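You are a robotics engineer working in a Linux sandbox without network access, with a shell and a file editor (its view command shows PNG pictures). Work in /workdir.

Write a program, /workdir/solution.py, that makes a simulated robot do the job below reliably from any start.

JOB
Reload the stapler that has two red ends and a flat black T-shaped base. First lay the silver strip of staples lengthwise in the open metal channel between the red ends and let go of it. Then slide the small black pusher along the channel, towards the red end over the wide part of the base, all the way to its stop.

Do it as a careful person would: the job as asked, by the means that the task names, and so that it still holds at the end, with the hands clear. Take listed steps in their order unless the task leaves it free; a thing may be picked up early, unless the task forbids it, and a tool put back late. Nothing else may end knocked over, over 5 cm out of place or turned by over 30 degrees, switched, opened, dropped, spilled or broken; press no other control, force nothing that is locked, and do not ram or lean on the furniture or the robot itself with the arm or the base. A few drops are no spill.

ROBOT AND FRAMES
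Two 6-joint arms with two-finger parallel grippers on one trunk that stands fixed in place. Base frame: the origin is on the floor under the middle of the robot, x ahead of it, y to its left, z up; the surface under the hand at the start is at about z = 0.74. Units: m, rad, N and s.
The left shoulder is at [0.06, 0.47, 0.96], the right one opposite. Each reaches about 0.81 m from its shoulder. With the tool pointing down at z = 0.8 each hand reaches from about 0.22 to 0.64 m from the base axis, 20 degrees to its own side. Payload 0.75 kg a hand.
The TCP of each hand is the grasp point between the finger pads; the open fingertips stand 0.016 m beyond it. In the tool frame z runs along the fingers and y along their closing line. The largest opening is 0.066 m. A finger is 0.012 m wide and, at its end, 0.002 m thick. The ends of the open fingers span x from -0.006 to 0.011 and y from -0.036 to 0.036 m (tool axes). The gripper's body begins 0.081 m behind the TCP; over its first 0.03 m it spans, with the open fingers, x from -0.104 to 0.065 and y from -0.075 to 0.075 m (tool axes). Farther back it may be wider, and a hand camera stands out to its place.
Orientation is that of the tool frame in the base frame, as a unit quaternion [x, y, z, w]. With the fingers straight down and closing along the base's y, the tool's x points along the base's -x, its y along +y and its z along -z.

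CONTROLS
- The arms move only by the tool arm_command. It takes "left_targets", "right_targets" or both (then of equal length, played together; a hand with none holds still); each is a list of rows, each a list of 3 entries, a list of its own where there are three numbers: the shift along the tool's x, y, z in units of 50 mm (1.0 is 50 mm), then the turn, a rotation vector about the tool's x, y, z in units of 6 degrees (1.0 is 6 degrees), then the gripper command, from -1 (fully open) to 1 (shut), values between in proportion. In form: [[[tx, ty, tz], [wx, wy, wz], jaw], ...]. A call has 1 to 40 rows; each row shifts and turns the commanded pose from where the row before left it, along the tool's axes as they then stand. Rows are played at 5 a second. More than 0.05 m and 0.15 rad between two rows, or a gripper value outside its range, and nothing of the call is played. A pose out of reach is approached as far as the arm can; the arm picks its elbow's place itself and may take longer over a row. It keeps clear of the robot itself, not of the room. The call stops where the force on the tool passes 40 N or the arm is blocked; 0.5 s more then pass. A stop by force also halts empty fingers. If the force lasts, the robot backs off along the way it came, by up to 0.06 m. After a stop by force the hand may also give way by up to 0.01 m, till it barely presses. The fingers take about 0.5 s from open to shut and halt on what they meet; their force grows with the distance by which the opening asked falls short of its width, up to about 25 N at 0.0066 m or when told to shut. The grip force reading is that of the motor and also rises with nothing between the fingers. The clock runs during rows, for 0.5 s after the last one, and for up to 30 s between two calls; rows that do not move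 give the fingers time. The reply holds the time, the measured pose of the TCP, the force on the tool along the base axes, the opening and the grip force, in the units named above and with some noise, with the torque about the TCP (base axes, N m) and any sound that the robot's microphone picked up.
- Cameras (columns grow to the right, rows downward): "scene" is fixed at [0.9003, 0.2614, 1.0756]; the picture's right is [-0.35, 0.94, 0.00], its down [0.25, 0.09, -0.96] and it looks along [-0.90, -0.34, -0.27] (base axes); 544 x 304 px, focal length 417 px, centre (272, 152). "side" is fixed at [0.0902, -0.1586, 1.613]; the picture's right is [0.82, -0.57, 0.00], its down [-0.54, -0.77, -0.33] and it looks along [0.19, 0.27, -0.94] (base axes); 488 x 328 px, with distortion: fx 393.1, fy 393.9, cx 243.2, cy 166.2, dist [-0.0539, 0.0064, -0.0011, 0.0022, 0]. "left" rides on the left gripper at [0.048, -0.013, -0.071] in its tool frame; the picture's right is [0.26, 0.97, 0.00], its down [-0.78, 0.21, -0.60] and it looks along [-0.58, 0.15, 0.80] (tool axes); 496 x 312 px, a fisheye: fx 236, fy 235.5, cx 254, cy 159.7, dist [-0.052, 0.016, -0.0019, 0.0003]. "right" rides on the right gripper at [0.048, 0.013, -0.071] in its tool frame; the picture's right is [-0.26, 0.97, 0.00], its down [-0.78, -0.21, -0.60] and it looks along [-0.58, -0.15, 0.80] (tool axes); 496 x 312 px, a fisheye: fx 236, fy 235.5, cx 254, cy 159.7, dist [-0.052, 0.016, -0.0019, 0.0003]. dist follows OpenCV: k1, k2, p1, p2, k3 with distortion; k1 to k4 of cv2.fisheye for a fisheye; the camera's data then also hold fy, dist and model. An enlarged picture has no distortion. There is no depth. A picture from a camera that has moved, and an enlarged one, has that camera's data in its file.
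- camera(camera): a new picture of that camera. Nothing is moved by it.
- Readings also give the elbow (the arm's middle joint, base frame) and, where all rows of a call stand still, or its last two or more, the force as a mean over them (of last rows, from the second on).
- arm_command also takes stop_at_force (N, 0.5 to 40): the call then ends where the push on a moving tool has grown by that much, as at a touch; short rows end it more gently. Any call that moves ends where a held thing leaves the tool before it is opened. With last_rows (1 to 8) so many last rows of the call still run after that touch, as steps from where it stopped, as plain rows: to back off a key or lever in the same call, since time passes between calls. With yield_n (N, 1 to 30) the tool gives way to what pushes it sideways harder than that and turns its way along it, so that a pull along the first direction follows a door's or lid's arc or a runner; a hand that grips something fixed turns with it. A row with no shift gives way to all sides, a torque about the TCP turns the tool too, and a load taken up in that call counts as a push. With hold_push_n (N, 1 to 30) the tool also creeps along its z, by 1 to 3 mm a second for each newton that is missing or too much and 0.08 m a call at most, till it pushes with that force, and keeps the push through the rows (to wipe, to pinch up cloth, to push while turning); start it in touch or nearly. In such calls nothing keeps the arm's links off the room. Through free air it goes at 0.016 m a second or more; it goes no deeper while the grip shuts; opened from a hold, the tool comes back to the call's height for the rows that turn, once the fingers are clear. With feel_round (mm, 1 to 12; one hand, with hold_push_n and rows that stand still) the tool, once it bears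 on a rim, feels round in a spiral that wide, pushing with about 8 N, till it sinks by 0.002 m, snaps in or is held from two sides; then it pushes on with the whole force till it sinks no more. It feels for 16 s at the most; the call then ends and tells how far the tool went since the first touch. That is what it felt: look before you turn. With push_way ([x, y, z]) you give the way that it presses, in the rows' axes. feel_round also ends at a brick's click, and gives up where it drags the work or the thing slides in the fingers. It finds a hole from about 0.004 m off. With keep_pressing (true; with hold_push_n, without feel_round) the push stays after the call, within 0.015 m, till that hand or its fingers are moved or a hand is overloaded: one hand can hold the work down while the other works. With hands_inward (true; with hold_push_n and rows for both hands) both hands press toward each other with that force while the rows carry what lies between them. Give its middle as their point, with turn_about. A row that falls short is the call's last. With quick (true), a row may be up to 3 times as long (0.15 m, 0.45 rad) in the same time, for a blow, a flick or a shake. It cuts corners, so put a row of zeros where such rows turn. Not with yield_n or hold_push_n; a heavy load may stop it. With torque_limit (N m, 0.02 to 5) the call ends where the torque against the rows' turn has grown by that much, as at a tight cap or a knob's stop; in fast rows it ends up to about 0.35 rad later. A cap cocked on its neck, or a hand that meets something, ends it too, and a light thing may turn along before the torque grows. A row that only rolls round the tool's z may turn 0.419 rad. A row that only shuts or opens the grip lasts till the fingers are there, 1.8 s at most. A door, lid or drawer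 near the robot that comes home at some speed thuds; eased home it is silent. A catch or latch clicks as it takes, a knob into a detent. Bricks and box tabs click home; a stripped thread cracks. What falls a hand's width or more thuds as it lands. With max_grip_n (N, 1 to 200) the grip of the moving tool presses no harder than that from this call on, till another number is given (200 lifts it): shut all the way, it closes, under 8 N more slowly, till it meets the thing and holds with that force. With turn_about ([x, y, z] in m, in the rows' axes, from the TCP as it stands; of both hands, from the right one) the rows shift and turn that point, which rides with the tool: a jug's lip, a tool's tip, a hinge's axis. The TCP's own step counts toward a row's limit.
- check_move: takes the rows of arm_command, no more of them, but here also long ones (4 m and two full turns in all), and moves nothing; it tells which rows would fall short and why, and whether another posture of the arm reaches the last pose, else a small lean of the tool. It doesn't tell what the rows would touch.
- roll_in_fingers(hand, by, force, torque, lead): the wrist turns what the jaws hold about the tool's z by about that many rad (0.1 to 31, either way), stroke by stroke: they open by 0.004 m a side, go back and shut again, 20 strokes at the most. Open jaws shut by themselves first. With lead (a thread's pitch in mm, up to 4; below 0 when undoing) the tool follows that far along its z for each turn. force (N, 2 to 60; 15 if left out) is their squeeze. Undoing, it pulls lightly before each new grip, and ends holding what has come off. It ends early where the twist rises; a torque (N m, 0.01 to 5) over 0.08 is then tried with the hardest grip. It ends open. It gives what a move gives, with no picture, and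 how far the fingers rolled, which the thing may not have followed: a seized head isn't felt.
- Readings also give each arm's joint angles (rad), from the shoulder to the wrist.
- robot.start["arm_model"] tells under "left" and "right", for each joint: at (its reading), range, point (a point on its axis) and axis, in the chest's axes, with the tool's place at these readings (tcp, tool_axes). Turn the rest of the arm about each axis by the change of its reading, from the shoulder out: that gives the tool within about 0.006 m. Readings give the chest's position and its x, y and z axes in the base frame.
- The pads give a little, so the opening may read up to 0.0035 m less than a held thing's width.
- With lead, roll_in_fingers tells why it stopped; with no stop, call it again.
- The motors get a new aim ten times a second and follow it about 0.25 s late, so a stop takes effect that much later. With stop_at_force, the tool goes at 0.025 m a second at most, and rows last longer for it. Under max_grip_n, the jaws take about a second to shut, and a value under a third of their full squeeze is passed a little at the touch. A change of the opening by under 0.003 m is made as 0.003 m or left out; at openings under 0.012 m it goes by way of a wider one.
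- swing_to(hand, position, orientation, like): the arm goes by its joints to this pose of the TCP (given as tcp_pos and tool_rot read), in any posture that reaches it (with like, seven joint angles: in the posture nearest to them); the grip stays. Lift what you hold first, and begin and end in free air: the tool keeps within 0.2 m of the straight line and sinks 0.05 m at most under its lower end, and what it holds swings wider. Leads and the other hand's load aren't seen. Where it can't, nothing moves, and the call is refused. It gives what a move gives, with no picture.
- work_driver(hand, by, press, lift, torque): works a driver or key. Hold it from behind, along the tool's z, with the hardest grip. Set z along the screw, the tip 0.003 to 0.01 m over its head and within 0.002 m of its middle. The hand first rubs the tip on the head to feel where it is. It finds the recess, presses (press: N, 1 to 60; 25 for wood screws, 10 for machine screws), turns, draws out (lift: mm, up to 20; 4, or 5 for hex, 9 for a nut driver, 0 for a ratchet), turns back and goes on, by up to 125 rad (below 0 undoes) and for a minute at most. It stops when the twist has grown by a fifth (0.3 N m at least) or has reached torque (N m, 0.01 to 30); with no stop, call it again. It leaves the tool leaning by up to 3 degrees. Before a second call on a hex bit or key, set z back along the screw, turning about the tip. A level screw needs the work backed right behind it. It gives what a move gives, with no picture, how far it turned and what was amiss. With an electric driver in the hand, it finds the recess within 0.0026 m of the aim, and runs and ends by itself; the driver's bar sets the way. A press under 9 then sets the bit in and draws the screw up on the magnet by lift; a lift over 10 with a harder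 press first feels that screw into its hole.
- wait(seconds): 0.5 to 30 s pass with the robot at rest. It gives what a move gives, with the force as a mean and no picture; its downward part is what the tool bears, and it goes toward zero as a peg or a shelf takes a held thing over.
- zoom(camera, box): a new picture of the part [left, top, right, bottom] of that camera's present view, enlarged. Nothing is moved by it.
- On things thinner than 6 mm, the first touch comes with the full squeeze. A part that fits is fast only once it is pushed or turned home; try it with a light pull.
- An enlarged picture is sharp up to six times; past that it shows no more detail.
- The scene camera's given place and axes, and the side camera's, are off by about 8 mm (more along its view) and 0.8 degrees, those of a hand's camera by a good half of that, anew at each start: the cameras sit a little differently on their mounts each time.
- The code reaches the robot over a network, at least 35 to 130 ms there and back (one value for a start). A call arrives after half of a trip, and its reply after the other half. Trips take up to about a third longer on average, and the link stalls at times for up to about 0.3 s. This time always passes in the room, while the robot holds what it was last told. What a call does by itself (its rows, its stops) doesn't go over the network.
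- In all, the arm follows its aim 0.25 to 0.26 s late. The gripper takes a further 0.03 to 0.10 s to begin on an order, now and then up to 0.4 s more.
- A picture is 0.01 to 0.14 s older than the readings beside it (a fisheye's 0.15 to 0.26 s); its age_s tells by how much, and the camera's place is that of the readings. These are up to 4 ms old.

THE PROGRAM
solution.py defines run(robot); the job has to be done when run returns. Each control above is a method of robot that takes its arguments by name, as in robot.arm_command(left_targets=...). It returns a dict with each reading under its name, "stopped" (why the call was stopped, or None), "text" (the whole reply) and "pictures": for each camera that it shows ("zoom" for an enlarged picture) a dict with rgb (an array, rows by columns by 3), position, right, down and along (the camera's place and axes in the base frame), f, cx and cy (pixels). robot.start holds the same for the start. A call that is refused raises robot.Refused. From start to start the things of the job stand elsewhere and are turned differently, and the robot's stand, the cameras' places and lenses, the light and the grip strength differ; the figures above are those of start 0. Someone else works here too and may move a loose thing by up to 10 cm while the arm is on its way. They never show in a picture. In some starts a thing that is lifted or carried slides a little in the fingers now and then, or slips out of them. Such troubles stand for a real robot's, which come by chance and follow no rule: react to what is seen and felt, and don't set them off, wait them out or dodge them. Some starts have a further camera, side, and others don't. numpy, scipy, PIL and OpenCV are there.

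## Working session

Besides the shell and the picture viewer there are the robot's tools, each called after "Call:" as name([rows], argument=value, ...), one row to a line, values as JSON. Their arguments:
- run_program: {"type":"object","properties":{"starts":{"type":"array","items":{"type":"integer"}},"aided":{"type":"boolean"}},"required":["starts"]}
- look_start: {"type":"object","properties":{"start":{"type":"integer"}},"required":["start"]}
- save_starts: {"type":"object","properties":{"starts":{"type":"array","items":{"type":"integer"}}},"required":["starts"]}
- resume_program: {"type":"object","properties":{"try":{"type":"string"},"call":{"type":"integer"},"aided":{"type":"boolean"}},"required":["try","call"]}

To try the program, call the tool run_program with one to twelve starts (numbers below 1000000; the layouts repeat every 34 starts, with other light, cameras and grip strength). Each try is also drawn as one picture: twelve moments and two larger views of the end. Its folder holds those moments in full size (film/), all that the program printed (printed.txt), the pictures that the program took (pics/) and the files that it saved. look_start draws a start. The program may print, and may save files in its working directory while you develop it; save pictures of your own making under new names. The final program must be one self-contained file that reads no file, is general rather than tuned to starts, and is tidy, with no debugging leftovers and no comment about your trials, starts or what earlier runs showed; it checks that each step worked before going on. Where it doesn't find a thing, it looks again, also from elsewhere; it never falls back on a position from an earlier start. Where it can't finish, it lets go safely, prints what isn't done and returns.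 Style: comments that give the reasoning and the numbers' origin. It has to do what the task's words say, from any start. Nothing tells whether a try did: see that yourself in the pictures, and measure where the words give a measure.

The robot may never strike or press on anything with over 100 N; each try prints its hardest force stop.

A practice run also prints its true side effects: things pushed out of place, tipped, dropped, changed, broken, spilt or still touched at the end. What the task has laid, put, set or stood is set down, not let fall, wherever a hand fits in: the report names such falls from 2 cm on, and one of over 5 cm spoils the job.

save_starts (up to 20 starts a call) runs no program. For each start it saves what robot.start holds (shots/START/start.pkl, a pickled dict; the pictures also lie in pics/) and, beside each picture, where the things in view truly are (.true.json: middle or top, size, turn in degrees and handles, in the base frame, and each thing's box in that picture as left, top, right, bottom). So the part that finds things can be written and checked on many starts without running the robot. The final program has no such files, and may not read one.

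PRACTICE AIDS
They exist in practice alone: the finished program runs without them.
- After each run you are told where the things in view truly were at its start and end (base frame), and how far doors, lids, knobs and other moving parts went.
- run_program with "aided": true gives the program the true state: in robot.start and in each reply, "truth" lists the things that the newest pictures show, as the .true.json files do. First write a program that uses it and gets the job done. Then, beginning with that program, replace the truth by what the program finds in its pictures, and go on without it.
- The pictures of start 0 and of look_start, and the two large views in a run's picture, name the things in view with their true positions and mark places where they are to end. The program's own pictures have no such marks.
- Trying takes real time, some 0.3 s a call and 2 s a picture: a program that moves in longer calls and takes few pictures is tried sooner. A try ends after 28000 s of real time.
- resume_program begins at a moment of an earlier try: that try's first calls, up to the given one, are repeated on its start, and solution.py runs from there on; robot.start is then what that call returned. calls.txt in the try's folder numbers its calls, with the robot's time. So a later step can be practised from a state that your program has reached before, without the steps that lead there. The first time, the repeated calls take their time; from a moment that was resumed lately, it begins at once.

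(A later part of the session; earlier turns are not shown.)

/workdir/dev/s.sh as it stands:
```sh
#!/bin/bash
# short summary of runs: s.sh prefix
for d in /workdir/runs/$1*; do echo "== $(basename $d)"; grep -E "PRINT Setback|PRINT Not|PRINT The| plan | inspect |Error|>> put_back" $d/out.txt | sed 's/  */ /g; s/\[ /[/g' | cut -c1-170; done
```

```bash
cd /workdir && dev/s.sh 008 | grep -v "stapler is not" | head -50; grep -n -m12 -E "fit_stapler|TRUTH booklet" runs/008_start15/out.txt; grep -B9 -m1 "PRINT Setback" runs/008_start15/out.txt | sed 's/  */ /g' | cut -c1-150
```

```text
== 008_start1
 plan left 1.82 strip [260.6 250.8 752.1 0. 0. -148.2] grasp [0. 0. -4.2 -0. -24. 0. ] target [-20. 0. 44. 0. 0. 180.] cpu 0.6
 inspect right travel -0.0005 loaded True ends [[-69.7 -2.6 36.6] [30.3 -4.1 36.1]] cpu 0.8
 inspect right travel 0.04625 loaded True ends [[-54.9 -2.7 36.1] [45.1 -2.7 36.2]] cpu 0.8
== 008_start14
 plan left 1.62 strip [209.2 275. 756.9 0. 0. -147.8] grasp [0. 0. -4.2 -0. -24. 0. ] target [-20. 0. 44. 0. 0. 180.] cpu 0.4
 inspect right travel -0.00025 loaded True ends [[-72.4 0.7 36.1] [27.6 0.1 35.8]] cpu 0.8
 inspect right travel 0.04625 loaded True ends [[-55.8 0.8 36.7] [44.2 0.6 36.3]] cpu 0.8
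== 008_start15
 plan left 0.94 strip [561.8 254.6 748. 0. 0. -64.4] grasp [0. 0. -4.2 -0. -8. 0. ] target [55. 85. 20. 0. 0. 0.] cpu 9.9
PRINT Setback: the strip is not where it was
 plan left 1.19 strip [505.3 214. 748. 0. 0. -55.2] grasp [0. 0. -4.2 -0. -8. 0. ] target [55. 85. 20. 0. 0. 0.] cpu 8.7
>> put_back left
 plan left 1.2 strip [503.4 213.9 748. 0. 0. 124.7] grasp [0. 0. -4.2 -0. 0. 0. ] target [55. 85. 20. 0. 0. 0.] cpu 8.3
>> put_back left
 plan left 1.28 strip [501.1 213.7 748. 0. 0. 123. ] grasp [0. 0. -4.2 -0. 0. 0. ] target [55. 85. 20. 0. 0. 0.] cpu 8.2
>> put_back left
 plan left 1.28 strip [498.8 213.1 748. 0. 0. 124.1] grasp [0. 0. -4.2 -0. 0. 0. ] target [55. 85. 20. 0. 0. 0.] cpu 8.1
>> put_back left
 plan left 1.28 strip [498.6 213.5 748. 0. 0. 123.5] grasp [0. 0. -4.2 -0. 0. 0. ] target [55. 85. 20. 0. 0. 0.] cpu 8.2
>> put_back left
PRINT Not done: the strip is not in the channel, and the pusher is not at its stop.
== 008_start2
 plan left 0.56 strip [397.7 325. 749.9 0. 0. 87.1] grasp [0. 0. -4.2 -0. -24. 0. ] target [-20. 0. 44. 0. 0. 180.] cpu 0.5
 inspect right travel -0.00025 loaded True ends [[-71.8 -0.5 36.3] [28.1 -2. 36.1]] cpu 0.9
 inspect right travel 0.0455 loaded True ends [[-56.9 0.6 37.9] [43.1 0.5 36.6]] cpu 0.8
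== 008_start3
 plan left 1.5 strip [363.8 220.7 750.2 0. 0. 129.3] grasp [0. 0. -4.2 -0. -24. 0. ] target [-20. 0. 44. 0. 0. 180.] cpu 0.6
PRINT Setback: the strip is not where it was
 plan left 1.7 strip [371.6 288.4 748.9 0. 0. 128.4] grasp [0. 0. -4.2 -0. -24. 0. ] target [-20. 0. 44. 0. 0. 180.] cpu 0.7
 inspect right travel -0.0005 loaded True ends [[-71.2 -0.1 37. ] [28.8 -0.3 36.6]] cpu 0.8
 inspect right travel 0.04675 loaded True ends [[-55.3 -0.6 37.5] [44.7 -0.5 37.7]] cpu 0.8
== 008_start8
 plan left 1.86 strip [325.3 112.8 750.2 0. 0. 152.1] grasp [0. 0. -4.2 -0. -24. 0. ] target [-20. 0. 44. 0. 0. 180.] cpu 0.7
 inspect right travel -0.0005 loaded True ends [[-70.4 -0.5 36.1] [29.6 0. 35.8]] cpu 0.8
 inspect right travel 0.045 loaded True ends [[-57.9 0.1 39.1] [42. 0.1 37.5]] cpu 0.8
4:   TRUTH booklet stapler [0.417, -0.064, 0.765] 135.0
10:#6 fit2 fit_stapler [-18.8   7.9  -8.2  -0.9  -0.7  -3.1] 
29:#20 fit7 fit_stapler [-18.6   7.8  -8.2  -0.9  -0.7  -3.1] 
53:#39 fit14 fit_stapler [-18.9   7.8  -8.2  -0.9  -0.7  -3.1] 
65:#44 fit16 fit_stapler [-14.5  11.5   1.4  -0.3  -0.7   1.1] 
73:#48 fit18 fit_stapler [ 0.9  0.4  0.5  0.1 -0.3  0.1] 
80:#52 fit20 fit_stapler None 
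83:#55 fit21 fit_stapler [-18.6   7.7  -8.1  -0.9  -0.8  -3.1] 
85:#57 fit22 fit_stapler [-18.3   7.6  -7.9  -0.9  -0.8  -3.1] 
96:#61 fit24 fit_stapler [-17.7  13.5   2.6  -0.2   0.2   0. ] 
103:#64 fit26 fit_stapler [ 0.5  0.6 -0.8  0.3 -0.3  0.1] 
108:#67 fit28 fit_stapler [ 0.2 -0.   0.2 -0.1 -0.2  0. ] 
#10 fit4 fit_strip [-3. 1. -2.8 1.4 -0.3 -0.5] 
>> pick 
#11 t=32.6 left move [-21.5 -5.3 -58.7 -0.4 1.4 4.2] miss [-0.8 -0.9 -0.3] w 0.0661 F [4.0, -1.3, 5.9]
#12 fit5 fit_strip [-3.5 0.9 0.2 -0.5 0.5 -0.1] 
 see_strip tips [ 3.6 -2.4 45.4 0.4 -8.2 -0.2] skew [ 0.1 -2.1 -3.8] cpu 0.1
 TRUTH staple strip [0.482, 0.21, 0.744] -146.0
#14 t=36.6 left move [ 1.8 4.7 -33.2 0.2 0.3 0. ] miss [-2. -3. -0.6] w 0.0241 F [0.1, -0.4, 6.0]
#15 t=37.8 left move [ 2. 3. 0.6 -0.1 -0. 0. ] miss [ 0.7 -1.3 1.3] w 0.0241 F [-18.3, 6.3, 2.1]
#16 fit6 fit_strip None 
PRINT Setback: the strip is not where it was
```

```bash
cd /workdir && cat build.sh && wc -l src/*.py && cat src/a_base.py src/c_arm.py
```

```text
#!/bin/bash
cd /workdir
python3 - "$@" <<'PY'
import sys
s="\n\n\n".join(open(f"src/{n}.py").read().strip("\n") for n in("a_base","b_vision","c_arm","d_job"))+"\n"
for f in sys.argv[1:]: s+=open(f"dev/{f}.py").read()
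open("solution.py","w").write(s);compile(s,"solution.py","exec")
PY
  169 src/a_base.py
  425 src/b_vision.py
  209 src/c_arm.py
  425 src/d_job.py
 1228 total
"""Reload the stapler: lay the strip of staples in the channel, then slide the pusher home.

The channel leaves the strip 3 mm a side, while the arms' readings are off by a centimetre and
some degrees.  So every fine move is steered by the hand's own camera: shape models of the
fingertips, the strip and the stapler are fitted to its pictures, and the hand is moved by
what lies between them.  The fixed cameras only tell where to look.

Poses are 4 x 4 matrices, in the base frame unless said otherwise; units are m, rad and N.
"""
import collections
import itertools

import cv2
import numpy as np
from scipy import ndimage
from scipy.spatial.transform import Rotation

MM = 1e-3
DEG = np.pi / 180
TABLE_Z = 0.74
inv = np.linalg.inv
norm = np.linalg.norm


# ------------------------------------------------------------------------------ geometry

def frame(axes=np.eye(3), origin=(0, 0, 0)):
    pose = np.eye(4)
    pose[:3, :3], pose[:3, 3] = axes, origin
    return pose


def rotation(vector):
    return cv2.Rodrigues(np.array(vector, float))[0]


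def rotvec(axes):
    return Rotation.from_matrix(axes).as_rotvec()


def squared(axes):
    """The true rotation nearest to axes that were given rounded."""
    return Rotation.from_matrix(axes).as_matrix()


def shift(x=0.0, y=0.0, z=0.0):
    return frame(origin=(x, y, z))


def turn(x=0.0, y=0.0, z=0.0):
    return frame(rotation((x, y, z)))


def apply(pose, points):
    return np.asarray(points) @ pose[:3, :3].T + pose[:3, 3]


def unit(vectors):
    return vectors / (norm(vectors, axis=-1, keepdims=True) + 1e-12)


def heading(pose):
    return np.arctan2(pose[1, 0], pose[0, 0])


def levelled(pose):
    return shift(*pose[:3, 3]) @ turn(z=heading(pose))


def difference(a, b):
    """The shift and the turn (base axes) that take pose a to pose b."""
    return np.r_[b[:3, 3] - a[:3, 3], rotvec(b[:3, :3] @ a[:3, :3].T)]


def apart(a, b):
    """How far two poses differ; a turn counts by what it moves a point 0.1 m away."""
    return norm(difference(a, b) * np.repeat((1, 0.1), 3))


def grid(xs, ys, z=0.0):
    """Points of a plane, indexed [x, y]."""
    return np.stack(np.broadcast_arrays(np.asarray(xs)[:, None], np.asarray(ys), z), -1)


class Solid:
    """A convex body with the eight corners of a box, rounded off by `radius` all round."""
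    EDGES = [(i, i | bit) for i in range(8) for bit in (1, 2, 4) if not i & bit]

    def __init__(self, corners, radius=0.0):
        self.corners, self.radius = np.asarray(corners, float), radius

    @classmethod
    def box(cls, xs, half_width, zs, radius=0.0):
        """From outer measures in mm."""
        spans = [(low + radius, high - radius) for low, high in (xs, (-half_width, half_width), zs)]
        return cls(np.array(list(itertools.product(*spans))) * MM, radius * MM)

    def moved(self, pose):
        return Solid(apply(pose, self.corners), self.radius)

    def grown(self, margin):
        """The corners of the bounding box, with a margin."""
        reach = self.radius + margin
        return np.array(list(itertools.product(*zip(self.corners.min(0) - reach, self.corners.max(0) + reach))))

    def edge_points(self):
        return np.concatenate([np.linspace(self.corners[i], self.corners[j], 12) for i, j in self.EDGES])

    def distance(self, points):
        """Of points from the body's bounding box."""
        beyond = np.maximum(self.corners.min(0) - points, points - self.corners.max(0))
        return norm(np.maximum(beyond, 0), axis=-1) - self.radius

    def outline(self, eye, spacing):
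        """Samples of the silhouette as seen from `eye`: (point, tangent, outward normal) each."""
        samples = []
        for i, j in self.EDGES:
            a, b = self.corners[i], self.corners[j]
            outward = unit(np.cross(b - a, a - eye))
            outward *= np.sign((a - self.corners.mean(0)) @ outward)
            if ((self.corners - a) @ outward).max() < 1e-6:
                count = int(np.ceil(norm(b - a) / spacing - 0.5))
                samples += [(a + (b - a) * (k + 0.5) / count + self.radius * outward,
                             unit(b - a), outward) for k in range(count)]
        return np.reshape(samples, (-1, 3, 3))


# ------------------------------------------------------------------------------ the things
# All measures are in mm and were taken from enlarged pictures.

# The stapler's frame: on the table under its middle, x along the channel towards the wide end.
WIDE_BASE = Solid.box((0, 150), 110, (2.5, 11.5), 3.6)
STEM = Solid.box((-150, 4), 34.8, (2.5, 11.5), 3.6)
REAR_END = Solid.box((-147.6, -110.2), 17.9, (11, 50), 5.8)
FRONT_END = Solid.box((52.5, 95.3), 15.9, (34, 62), 8.4)
CHANNEL = Solid.box((-110, 53), 11, (34, 48))
TAB = Solid.box((-103, -97), 7.8, (47, 75.5), 2)           # the black pusher, drawn back
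UPPER_PARTS = [REAR_END, FRONT_END, CHANNEL, TAB]
STAPLER = UPPER_PARTS + [WIDE_BASE, STEM]
TRAVEL = 46 * MM                                           # the channel's length less the strip's
BASE_Z, FLOOR_Z, RIM_Z = 12 * MM, 36 * MM, 48 * MM
RIM_Y = 10 * MM                                            # middle of the 2 mm walls

# The strip's frame: in the middle of its top face, x along it.  A dark seam crosses it every
# 4 mm.  The metal mirrors the room, so only the seams look alike from every side.
STRIP_LENGTH, STRIP_WIDTH, STRIP_HEIGHT = 100 * MM, 12 * MM, 8 * MM
STRIP = Solid.box((-50, 50), 6, (-8, 0))
PITCH = 4 * MM
SEAMS = np.arange(-12, 13) * PITCH

# The fingers are wedges that end in an edge 10 mm long.  TIP is midway between the two edges.
FULL_OPENING = 66 * MM
TIP = shift(3.1 * MM, 0, 16 * MM)
# Behind them, in the tool frame: their rail, a housing on one side and the camera on the other.
HAND = [Solid.box((-22, 20), 75, (-111, -81)), Solid.box((-104, -20), 26, (-145, -98)),
        Solid.box((20, 65), 28, (-100, -70))]
# The plate that the arms stand on overhangs the table (base frame).
PLATE = Solid.box((-200, 180), 600, (740, 835))


def fingers(opening, length):
    """The last `length` of both fingers, in the tool frame."""
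    return [Solid(apply(TIP, [(x, side * (opening / 2 + y), -up)
                              for up in (0, length)
                              for x in (-5 * MM - 0.366 * up, 5 * MM + 0.196 * up)
                              for y in (0.105 * up, 1.5 * MM + 0.45 * up)]))
            for side in (-1, 1)]


# ------------------------------------------------------------------------------ the robot

class Setback(Exception):
    """A step did not go as planned; the job looks again and takes it up anew."""


class Camera:
    """A fixed camera, and what a hand's camera has in common with one."""

    def __init__(self, robot, name):
        self.robot, self.name = robot, name
        self.lens = robot.start["pictures"][name]

    @property
    def eye(self):
        return camera_pose(self.lens)

    def overview(self):
        return Picture(self.robot.camera(camera=self.name)["pictures"][self.name], self.eye)

    def look_at(self, points):
        """An enlarged picture of these points, as far as they lie within 43 degrees of its axis."""
        lens, points = self.lens, apply(inv(self.eye), points)
        off_axis = np.minimum(np.arctan2(norm(points[:, :2], axis=1), points[:, 2]), 43 * DEG)
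        radius = off_axis if lens.get("model") == "fisheye" else np.tan(off_axis)
        pixels = unit(points[:, :2]) * radius[:, None] * lens["f"] + (lens["cx"], lens["cy"])
        size = np.array(np.shape(lens["rgb"])[1::-1])
        low = np.clip(pixels.min(0), 0, size - 60)
        box = np.r_[low, np.clip(pixels.max(0), low + 60, size)].astype(int).tolist()
        return Picture(self.robot.zoom(camera=self.name, box=box)["pictures"]["zoom"], self.eye)

    def locate(self, seen, expected):
        """The pose of a thing that is `seen` in the camera's frame."""
        pose = levelled(self.eye @ seen)
        pose[2, 3] = expected[2, 3]
        return pose


class Arm(Camera):
    """One arm with its gripper and camera.

    `read` is the tool's pose by the motors and `aim` the pose last commanded.  `pose` is the
    reading turned by `skew`, the error in its orientation as far as the camera has shown it.
    `mount` is the camera's pose in the tool frame, and `held` that of the strip in the fingers.
    """

    def __init__(self, robot, side):
        super().__init__(robot, side)
        start = robot.start
        model = start["arm_model"][side]
        chest = frame(squared(np.transpose(start["chest axes"])), start["chest position"])
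        self.used = np.any(model["axis"], axis=1)          # one of the seven entries is a blank
        self.axes = unit(np.array(model["axis"])[self.used]) @ chest[:3, :3].T
        self.pivots = apply(chest, np.array(model["point"])[self.used])
        self.limits = np.array(model["range"])[self.used].T
        self.limits[0, 4] = 0.1                            # a straight wrist would have to flip
        self.first_joints = np.array(model["at"])[self.used]
        self.first_pose = chest @ frame(squared(np.transpose(model["tool_axes"])), model["tcp"])
        self.note(start)
        self.aim, self.jaw, self.skew, self.held = self.read, -1.0, np.eye(3), None
        self.mount = inv(self.read) @ camera_pose(self.lens)
        # Friction halts each joint short of its aim, by 1 cm at the tool for the shoulder.  These
        # are typical lags for falling and for rising angles; each free move corrects them.
        self.lags = np.outer((-1, 1), (2.5, 15, 9, 3, 3, 2)) * 1e-3

    def note(self, reply):
        self.read = frame(Rotation.from_quat(reply[self.name + "_tool_rot"]).as_matrix(),
                          reply[self.name + "_tcp_pos"])
        # The angles are rounded to half a millimetre at the tool; the pose gives them finer.
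        self.joints = self.solve(self.read, np.array(reply[self.name + "_joint angles"])[self.used])
        self.opening = reply[self.name + "_grip_width"]

    @property
    def pose(self):
        return frame(self.skew @ self.read[:3, :3], self.read[:3, 3])

    def as_read(self, pose):
        return frame(self.skew.T @ pose[:3, :3], pose[:3, 3])

    @property
    def gripping(self):
        """Shut on something as wide as the strip, less the 3.5 mm that the pads may give."""
        return self.jaw == 1 and STRIP_HEIGHT - 4 * MM < self.opening < STRIP_WIDTH + 3 * MM

    # ---- looking

    @property
    def eye(self):
        return self.pose @ self.mount

    def overview(self):
        return self.look_at(apply(self.eye, [(-1, 0, 1), (1, 0, 1), (0, -1, 1), (0, 0.4, 1)]))

    def look_at(self, points, mask_fingers=True):
        picture = super().look_at(points)
        if mask_fingers:
            picture.hide([finger.moved(inv(self.mount)) for finger in fingers(self.opening, 0.085)], 1.2 * MM)
        return picture

    def locate(self, seen, expected):
        """The pose of a thing that is `seen` in the camera's frame.

        Things lie level and keep their heading, so what seems otherwise is put down to the
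        hand's skew, unless it is more than twice the 6 degrees that the readings may be off.
        """
        skew = levelled(expected)[:3, :3] @ (self.read @ self.mount @ seen)[:3, :3].T
        if norm(rotvec(skew)) < 13 * DEG:
            self.skew = skew
        return self.eye @ seen

    # ---- kinematics

    def forward(self, joints):
        """The tool's pose and its Jacobian."""
        link, axes, pivots = np.eye(4), [], []
        for axis, pivot, angle in zip(self.axes, self.pivots, joints - self.first_joints):
            axes.append(link[:3, :3] @ axis)
            pivots.append(apply(link, pivot))
            spin = rotation(axis * angle)
            link = link @ frame(spin, pivot - spin @ pivot)
        tool = link @ self.first_pose
        return tool, np.c_[np.cross(axes, tool[:3, 3] - np.array(pivots)), axes].T

    def solve(self, goal, joints):
        """The joint angles near `joints` that bring the reading to `goal`, or closest to it."""
        for _ in range(25):
            tool, jacobian = self.forward(joints)
            # The roll is kept apart so that the last joint takes all of it, however large.
            local = tool[:3, :3].T @ goal[:3, :3]
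            roll = np.arctan2(local[1, 0] - local[0, 1], local[0, 0] + local[1, 1])
            miss = np.r_[goal[:3, 3] - tool[:3, 3], np.cross(tool[:3, 2], goal[:3, 2])]
            if norm(miss) + abs(roll) < 2e-5:
                break
            step = np.linalg.solve(jacobian.T @ jacobian + 1e-5 * np.eye(6), jacobian.T @ miss)
            joints = joints + step / max(1, abs(step).max() / 0.3)
            joints[5] += roll * (jacobian[3:, 5] @ tool[:3, 2])
        return joints

    def slack(self, goal, joints):
        """How far (rad) these angles keep from their limits; below 0 if they miss `goal`."""
        if norm(difference(self.forward(joints)[0], goal)) > MM:
            return -1.0
        return min((joints - self.limits[0]).min(), (self.limits[1] - joints).min())

    def ease(self, pose):
        """The joints' slack at a pose, reached by any roll of the wrist."""
        goal = self.as_read(pose)
        joints = self.solve(goal, self.joints)
        joints[5] = (joints[5] + np.pi) % (2 * np.pi) - np.pi
        return self.slack(goal, joints)

    def route(self, goal, stride):
        """Joint angles, row by row, for a straight way to `goal` that starts and ends gently."""
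        axes, way = self.read[:3, :3], goal[:3, 3] - self.read[:3, 3]
        tilt = np.cross(axes[:, 2], goal[:3, 2])
        tilt = unit(tilt) * np.arctan2(norm(tilt), axes[:, 2] @ goal[:3, 2])
        short = heading((rotation(tilt) @ axes).T @ goal[:3, :3])
        for roll in (short, short - np.sign(short) * 2 * np.pi):       # the long way, if the wrist must
            count = int(np.ceil(np.pi / 2 * max(norm(way) / stride, np.hypot(roll, norm(tilt)) / 0.1)))
            route = [self.joints]
            for part in np.sin(np.linspace(0, np.pi / 2, count + 2)[1:]) ** 2:
                pose = frame(rotation(tilt * part) @ axes, self.read[:3, 3] + way * part) @ turn(z=roll * part)
                route.append(self.solve(pose, route[-1]))
                if self.slack(pose, route[-1]) < 0.02:
                    break
            else:
                return route
        raise Setback(f"the {self.name} hand does not reach {goal[:3, 3].round(3)}")

    # ---- moving

    def play(self, aims):
        """Command these poses, one a row."""
        for first in range(0, len(aims), 40):
            rows, aim = [], self.aim
            for pose in aims[first:first + 40]:
                step, aim = inv(aim) @ pose, pose
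                rows.append([(step[:3, 3] / 0.05).tolist(), (rotvec(step[:3, :3]) / (6 * DEG)).tolist(),
                             self.jaw])
            reply = self.robot.arm_command(**{self.name + "_targets": rows})
            self.note(reply)
            trouble = reply["stopped"] or "; ".join(key for key in reply if "out of reach" in key)
            self.aim = self.read if trouble else aim
            if trouble:
                raise Setback(f"the {self.name} arm stopped: {trouble}")

    def move(self, pose, stride=0.025, free=True):
        """Go straight to a pose, by at most `stride` a row, leading each joint by its lag."""
        route = self.route(self.as_read(pose), stride)
        lead = self.solve(self.aim, self.joints) - self.joints
        sense, farthest, aims = np.zeros(6), self.joints, []
        for joints in route[1:]:
            moving = abs(joints - farthest) > 0.001        # less is below the motors' resolution
            sense = np.where(moving, np.sign(joints - farthest), sense)
            farthest = np.where(moving | ((joints - farthest) * sense > 0), joints, farthest)
            lead = np.select([sense < 0, sense > 0], list(self.lags), lead)
            if not aims:
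                aims.append(self.joints + 0.7 * lead)      # take up the play, so that all start together
            aims.append(farthest + lead)
        self.play([self.forward(joints)[0] for joints in aims])
        if free:
            for lags, moved in zip(self.lags, (sense < 0, sense > 0)):
                lags[moved] += 0.7 * (np.clip(aims[-1] - self.joints, -0.035, 0.035) - lags)[moved]

    def open_to(self, opening):
        self.jaw = float(np.clip(1 - 2 * opening / FULL_OPENING, -1, 1))
        self.play([self.aim] * 3)
```

```bash
cd /workdir && cat src/d_job.py
```

```text
# ------------------------------------------------------------------------------ the job

HALF_TURN = turn(z=np.pi)
TIP_ENDS = apply(TIP, [(-5 * MM, 0, 0), (5 * MM, 0, 0)])
STRIP_ENDS = np.array([(x, 0, -STRIP_HEIGHT) for x in (-STRIP_LENGTH / 2, STRIP_LENGTH / 2)])
BITE = 4.2 * MM                 # fingertips below the strip's top; the rest can enter the channel
GRASP_OPENING = 24 * MM         # 6 mm a side for the error of the last step down
CLEAR_Z = TABLE_Z + 0.14        # fingertips over the robot's plate and all that is on the table
# How far a thing may be from where it is expected: on arrival, and after a short move.
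ROUGHLY, CLOSELY = loose(15 * MM, 4 * DEG), loose(4 * MM, 1.5 * DEG)
# In the stapler's frame: the strip midway between the pusher and the front end, and places on
# the wide base where one hand can leave it for the other.
IN_CHANNEL = shift(-20 * MM, 0, FLOOR_Z + STRIP_HEIGHT)
ON_BASE = [shift(x * MM, y * MM, BASE_Z + STRIP_HEIGHT) for x in (55, 90) for y in (-85, -60, 60, 85)]

Plan = collections.namedtuple("Plan", "cost arm strip grasp target")


def pointing_down(x, y, z, yaw=0.0, lean=0.0):
    """The tool's pose with its tips at a point, its x heading `yaw` and its tips leaning that way."""
    return shift(x, y, z) @ turn(z=yaw) @ turn(x=np.pi) @ turn(y=lean) @ inv(TIP)


def raised(pose, height):
    return shift(z=height) @ pose


class Job:
    """The steps of the job.

    `stapler` and `strip` are their poses as last seen.  While a hand holds the strip, `errand`
    is the plan that it follows and `taken_at` the reading at which it closed.
    """

    def __init__(self, robot):
        self.arms = [Arm(robot, side) for side in ("left", "right")]
        self.cameras = [Camera(robot, name) for name in ("scene", "side") if name in robot.start["pictures"]]
        self.uncalibrated = list(self.arms)
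        self.stapler = self.strip = self.errand = self.taken_at = None
        self.loaded = self.closed = False
        self.setbacks_in_hand = 0

    # ---- getting about

    def rise(self, arm):
        height = CLEAR_Z - (arm.pose @ TIP)[2, 3]
        if height > 0.015:
            arm.move(raised(arm.pose, height), 0.02)

    def park(self, arm, yaw=np.pi):
        """Out to its own side, where it neither hides the things nor meets the other hand."""
        pose = pointing_down(0.33, 0.45 if arm.name == "left" else -0.45, TABLE_Z + 0.2, yaw)
        if apart(arm.read, pose) > 0.02:
            self.rise(arm)
            arm.skew = np.eye(3)
            arm.move(pose)

    def hover(self, arm, pose):
        """Bring an empty hand to a pose, over everything, with the other hand out of the way."""
        for other in self.arms:
            if other is not arm:
                self.park(other)
        if apart(arm.pose, pose) > 0.03:
            self.rise(arm)
            height = CLEAR_Z - (pose @ TIP)[2, 3]
            if height > 0.03:
                arm.move(raised(pose, height))
        arm.move(pose)

    def calibrate(self, arm):
        """Find where the camera sits on the hand; it takes a light ground behind both fingers."""
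        fits = []
        for yaw in np.array([180, 145, 215, 110, 250]) * DEG:
            self.park(arm, yaw)
            corners = np.concatenate([finger.grown(8 * MM) for finger in fingers(arm.opening, 0.012)])
            picture = arm.look_at(apply(arm.pose, corners), mask_fingers=False)
            fits.append(fit_fingers(picture, inv(arm.mount), arm.opening))
            if fits[-1][1] > 0.92:
                break
        tool, share = max(fits, key=lambda fit: fit[1])
        if share < 0.7:
            raise Setback(f"the {arm.name} camera does not make out its fingers")
        arm.mount = inv(tool)

    # ---- finding the things

    def viewpoints(self, near):
        """The fixed cameras, then the hands' cameras over all the table, beginning at a pose."""
        yield from self.cameras
        if self.errand:
            yield self.errand.arm
            return
        places = list(itertools.product((0.27, 0.45), (0.25, 0.05, -0.15, 0.45, -0.35)))
        for x, y in sorted(places, key=lambda place: 0 if near is None else norm(near[:2, 3] - place)):
            arm = self.arms[y < 0]
            self.hover(arm, pointing_down(x, y, TABLE_Z + 0.17, np.pi))
            yield arm

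    def view_stapler(self, camera, guess, margin):
        corners = np.concatenate([solid.grown(margin) for solid in STAPLER])
        return camera.look_at(apply(guess, corners))

    def find_stapler(self):
        for camera in self.viewpoints(self.stapler):
            for guess in stapler_guesses(camera.overview()) + [self.stapler] * (self.stapler is not None):
                picture = self.view_stapler(camera, guess, 0.02)
                seen = fit_stapler(picture, inv(picture.pose) @ guess, inv(picture.pose) @ guess, ROUGHLY)
                if seen is not None:
                    self.stapler = camera.locate(seen, guess)
                    return
        raise Setback("the stapler is nowhere to be seen")

    def see_stapler(self, arm, spread=CLOSELY):
        """Take the stapler's pose, and that of a held strip, from the hand's camera."""
        picture = self.view_stapler(arm, self.stapler, 2 * spread[0])
        if arm.held is not None:
            self.see_held(arm)
            picture.hide([STRIP.moved(inv(arm.mount) @ arm.held)], 1.5 * MM)
        seen = fit_stapler(picture, inv(picture.pose) @ self.stapler, inv(arm.mount), spread)
        if seen is None:
            raise Setback("the stapler is not where it was")
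        self.stapler = arm.locate(seen, self.stapler)

    def seek_strip(self, camera, centre, radius):
        """The strip's pose in the camera's frame, if it lies within `radius` of a point."""
        reach = np.array([-1, 1]) * (radius + STRIP_LENGTH / 2)
        picture = camera.look_at(centre + grid(reach, reach).reshape(-1, 3))
        # It lies on the table or on the base, or, near the channel, also up there.
        for height in (BASE_Z, RIM_Z)[:1 + int(self.from_channel(centre) < radius + 0.03)]:
            for guess in seam_guesses(picture, np.r_[centre[:2], TABLE_Z + height], radius):
                seen = fit_strip(picture, inv(picture.pose) @ guess, ROUGHLY)
                if seen is not None:
                    return seen
        return None

    def from_channel(self, point):
        return CHANNEL.distance(apply(inv(self.stapler), point) * (1, 1, 0) + (0, 0, RIM_Z))

    def find_strip(self):
        for camera in self.viewpoints(self.strip):
            places = [(guess[:3, 3], 0.025) for guess in strip_guesses(camera.overview())]
            if camera in self.arms:
                places.insert(0, (np.r_[camera.pose[:2, 3], TABLE_Z], 0.12))
            for centre, radius in places:
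                seen = self.seek_strip(camera, centre, radius)
                if seen is not None:
                    self.strip = levelled(camera.eye @ seen)
                    self.strip[2, 3] = max(self.strip[2, 3], TABLE_Z + STRIP_HEIGHT)
                    return
        raise Setback("the strip of staples is nowhere to be seen")

    def see_strip(self, arm):
        picture = arm.look_at(apply(self.strip, STRIP.grown(0.016)))
        seen = fit_strip(picture, inv(picture.pose) @ self.strip, CLOSELY)
        if seen is None:
            raise Setback("the strip is not where it was")
        self.strip = arm.locate(seen, self.strip)

    def see_held(self, arm):
        """The strip may slide along in the fingers, or pivot between their tips."""
        if not arm.gripping:
            raise Setback(f"the fingers, {arm.opening / MM:.0f} mm apart, do not hold the strip")
        picture = arm.look_at(apply(arm.pose @ arm.held, STRIP.grown(0.016)))
        for pitch in np.array([0, -15, 15]) * DEG:
            guess = inv(arm.mount) @ TIP @ turn(y=pitch) @ inv(TIP) @ arm.held
            seen = fit_strip(picture, guess, (6 * MM, MM, 2 * MM, 2 * DEG, 6 * DEG, 2 * DEG))
            if seen is not None:
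                arm.held = arm.mount @ seen
                return
        raise Setback("the strip does not show in the fingers")

    # ---- planning

    def strain(self, arm, tool):
        """How badly a pose suits an arm: 0 with ample reach and room, infinite with none."""
        points = apply(tool, np.concatenate([solid.edge_points() for solid in HAND + fingers(GRASP_OPENING, 0.06)]))
        at_stapler = apply(inv(self.stapler), points)
        # The plate is known by the readings only, hence 6 mm more.
        room = min(PLATE.distance(points).min() - 6 * MM,
                   min(solid.distance(at_stapler).min() for solid in UPPER_PARTS if solid is not CHANNEL))
        if room < 2 * MM:
            return np.inf
        ease = min(arm.ease(tool), arm.ease(raised(tool, 0.08)))
        if ease < 0.13:
            return np.inf
        return 10 * max(0, 0.33 - ease) + 100 * max(0, 0.02 - room)

    def transfer(self, arm, strip, target):
        """The best way for one arm to take the strip to a target in the stapler's frame."""
        best = Plan(np.inf, *[None] * 4)
        for slide, lean in itertools.product((0, -0.02, 0.02), np.array([8, 0, 16, 24, -8, -16]) * DEG):
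            # Leaning a little brings the camera over the strip; held in its middle, it hangs level.
            cost = 2 * abs(lean - 8 * DEG) + 60 * abs(slide)
            if cost >= best.cost:
                continue
            grasp = pointing_down(slide, 0, -BITE, 0, lean)
            picks = [(self.strain(arm, pose @ grasp), pose) for pose in (strip, strip @ HALF_TURN)]
            # The camera looks along the strip's -x, and should have the front end before it.
            places = [(self.strain(arm, self.stapler @ pose @ grasp) + (pose[0, 0] * (0.04 - pose[0, 3]) > 0), pose)
                      for pose in (target, target @ HALF_TURN)]
            pick, place = (min(options, key=lambda option: option[0]) for options in (picks, places))
            if cost + pick[0] + place[0] < best.cost:
                best = Plan(cost + pick[0] + place[0], arm, pick[1], grasp, place[1])
        return best

    def plan(self):
        """Into the channel if one hand reaches both; else onto the base, for a second grasp."""
        def best(strip, target):
            return min((self.transfer(arm, strip, target) for arm in self.arms), key=lambda plan: plan.cost)

        plan = best(self.strip, IN_CHANNEL)
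        least = plan.cost - 3
        for spot in ON_BASE if least > 0 else ():
            first = best(self.strip, spot)
            cost = first.cost + (best(self.stapler @ spot, IN_CHANNEL).cost if first.cost < least else 0)
            if cost < least:
                plan, least = first, cost
        if plan.arm is None:
            raise Setback("neither hand can get at the strip and bring it to the stapler")
        self.strip = plan.strip
        return plan

    # ---- moving the strip

    def steer(self, arm, goal, look, within):
        """Move until a picture shows the held strip's ends, or else the fingertips, at `goal()`.

        `within` is the error (mm) allowed along the hand's x, across it and in height.
        """
        def miss():
            points = TIP_ENDS if arm.held is None else apply(arm.held, STRIP_ENDS)
            error = (apply(arm.pose, points) - apply(goal(), points)) @ levelled(goal())[:3, :3]
            return (abs(error) / MM / within).max()

        for _ in range(6):
            for _ in range(5):
                arm.move(goal(), 0.008)
                if miss() < 0.8:
                    break
            look(arm)
            if miss() < 1:
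                return
        raise Setback(f"the {arm.name} hand does not settle where it should")

    def approach(self):
        """Bring a hand over the strip, and return the plan by which it is to take it."""
        for _ in range(4):
            plan = self.plan()
            arm = plan.arm
            self.hover(arm, raised(self.strip, 0.11) @ plan.grasp)
            seen = self.seek_strip(arm, self.strip[:3, 3], 0.04)
            if seen is None:
                seen = self.seek_strip(arm, self.strip[:3, 3], 0.12)
            if seen is None:
                raise Setback("the strip is not where it was")
            if (arm.eye @ seen)[:3, 0] @ self.strip[:3, 0] < 0:
                seen = seen @ HALF_TURN
            self.strip = arm.locate(seen, self.strip)
            if apart(plan.strip, self.strip) < 0.03 and self.strain(arm, self.strip @ plan.grasp) < plan.cost + 0.5:
                return plan
        raise Setback("the strip does not keep still")

    def pick(self, plan):
        arm = plan.arm

        def above(height):
            return lambda: self.strip @ shift(z=height) @ plan.grasp

        self.steer(arm, above(0.05), self.see_strip, (12, 12, 12))
        arm.open_to(GRASP_OPENING)
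        self.steer(arm, above(0.014), self.see_strip, (5, 2.5, 4))
        self.steer(arm, above(0), self.see_strip, (6, 3, 1.3))
        self.errand, self.taken_at, self.setbacks_in_hand = plan, arm.read, 0
        arm.held = inv(arm.pose) @ self.strip
        arm.held[1, 3] = 0                                 # the jaws centre it
        arm.open_to(0)
        if arm.gripping:
            arm.move(raised(arm.pose, 0.035), 0.01)
        self.see_held(arm)

    def place(self, arm, target):
        """Carry the strip to a target in the stapler's frame and let go of it there."""
        def over(height):
            """The tool's pose with the strip's underside this far above the stapler's feet."""
            return self.stapler @ shift(z=height + STRIP_HEIGHT - target[2, 3]) @ target @ inv(arm.held)

        def release(height):
            lowest = target[2, 3] - STRIP_HEIGHT + 1.5 * MM
            if target[2, 3] > FLOOR_Z:
                tips = apply(inv(self.stapler) @ over(0), TIP_ENDS)[:, 2].min()
                lowest = max(lowest, RIM_Z + 0.5 * MM - tips)
            return over(lowest + height)

        high = over(0.078)
        start = arm.pose
        way = (high @ arm.held - start @ arm.held)[:3, 3] * (1, 1, 0)
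        parts = np.linspace(0, 1, 50)
        centres = apply(inv(self.stapler), (start @ arm.held)[:3, 3] + np.outer(parts, way))
        near = np.min([solid.distance(centres) for solid in UPPER_PARTS], 0) < 0.085
        part = parts[near.argmax()] if near.any() else 1
        if part > 0:
            low = shift(*(part - 1) * way) @ high
            arm.move(raised(low, (start @ arm.held - low @ arm.held)[2, 3] + 0.008), 0.02)
        arm.move(raised(arm.pose, max(0, (high @ arm.held - arm.pose @ arm.held)[2, 3])), 0.015)
        arm.move(high, 0.02)
        self.see_stapler(arm, ROUGHLY)
        self.steer(arm, lambda: release(0.025), self.see_stapler, (6, 4, 4))
        self.steer(arm, lambda: release(0.009), self.see_stapler, (6, 1.3, 3))
        self.steer(arm, lambda: release(0), self.see_stapler, (8, 2.2, 1.8))
        self.let_go(arm)

    def let_go(self, arm):
        """Open a little, rise clear and only then open wide."""
        if arm.held is not None:
            self.strip, arm.held, self.errand = arm.pose @ arm.held, None, None
        if arm.jaw == 1:
            arm.open_to(arm.opening + 12 * MM)
        self.rise(arm)
        if arm.jaw > -1:
            arm.open_to(FULL_OPENING)

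    def put_back(self, arm):
        back = frame(arm.skew @ self.taken_at[:3, :3], self.taken_at[:3, 3])
        height = max(arm.pose[2, 3] - back[2, 3], 0)
        arm.move(raised(back, height), 0.02)
        arm.move(raised(back, 2 * MM), 0.008, free=False)

    # ---- the pusher

    def behind_tab(self, travel, height=0.0):
        return self.stapler @ pointing_down(travel - 108.5 * MM, 0, 60 * MM + height, np.pi, -24 * DEG)

    def inspect(self):
        """Look into the channel; returns the hand that looked and the pusher's travel."""
        overlook = self.stapler @ pointing_down(-0.09, 0, 0.14, np.pi)
        arm = max(self.arms, key=lambda arm: min(arm.ease(overlook), arm.ease(self.behind_tab(TRAVEL))))
        self.hover(arm, overlook)
        self.see_stapler(arm, ROUGHLY)
        picture = arm.look_at(apply(self.stapler, CHANNEL.grown(0.012)))
        stapler = inv(picture.pose) @ self.stapler
        travel = fit_pusher(picture, stapler)
        self.loaded = False
        for x in (0, 0.02, -0.02):
            seen = fit_strip(picture, stapler @ shift(x) @ IN_CHANNEL, (0.012, 0.003, 0.008, DEG, 4 * DEG, 2 * DEG))
            if seen is not None:
                self.strip = picture.pose @ seen
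                ends = apply(inv(stapler) @ seen, STRIP_ENDS)
                self.loaded = bool((abs(ends[:, 1:] - (0, FLOOR_Z)) < 5 * MM).all())
                break
        self.closed = self.loaded and travel is not None and travel > TRAVEL - 2 * MM
        return arm, travel

    def push(self, arm, travel):
        if travel is None:
            raise Setback("the pusher does not show")
        arm.open_to(4 * MM)
        self.steer(arm, lambda: self.behind_tab(travel - 0.015, 0.03), self.see_stapler, (5, 5, 5))
        self.steer(arm, lambda: self.behind_tab(travel - 0.012), self.see_stapler, (5, 2, 3))
        self.steer(arm, lambda: self.behind_tab(TRAVEL + 2 * MM), self.see_stapler, (3, 4, 4))
        arm.move(self.behind_tab(TRAVEL - 0.012, 0.005), 0.008)
        self.let_go(arm)

    # ---- the whole

    def advance(self, lost):
        """Do the next step, as the things now stand.  If `lost`, look for the strip first."""
        while self.uncalibrated:
            self.calibrate(self.uncalibrated[0])
            del self.uncalibrated[0]
        if lost:
            self.find_stapler()
        if self.errand:
            self.find_stapler()
            self.place(self.errand.arm, self.errand.target)
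            return
        if self.strip is None or lost and self.from_channel(self.strip[:3, 3]) > 0.03:
            self.find_strip()
        if self.from_channel(self.strip[:3, 3]) <= 0.03:
            arm, travel = self.inspect()
            if self.loaded:
                if not self.closed:
                    self.push(arm, travel)
                return
            seen = self.seek_strip(arm, self.strip[:3, 3], 0.1)
            if seen is None:
                self.find_strip()
            else:
                self.strip = arm.eye @ seen
        self.pick(self.approach())

    def recover(self, give_up=False):
        """Get the hands clear after a setback; a strip that is still held gets three tries."""
        for arm in self.arms:
            if arm.held is not None and arm.gripping:
                self.setbacks_in_hand += 1
                if self.setbacks_in_hand < 3 and not give_up:
                    continue
                self.put_back(arm)
            self.let_go(arm)


def run(robot):
    job = Job(robot)
    setbacks, lost = 0, True
    for _ in range(40):
        try:
            if lost:
                job.recover()
            job.advance(lost)
            lost = False
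        except (Setback, robot.Refused) as setback:
            print("Setback:", setback)
            setbacks, lost = setbacks + 1, True
        if job.closed or setbacks == 14:
            break
    try:
        job.recover(give_up=True)
        for arm in job.arms:
            job.park(arm)
    except (Setback, robot.Refused) as setback:
        print("The hands are not clear:", setback)
    if job.closed:
        print("Done: the strip lies in the channel and the pusher is at its stop.")
    else:
        print("Not done:", "" if job.loaded else "the strip is not in the channel, and", "the pusher is not at its stop.")
```

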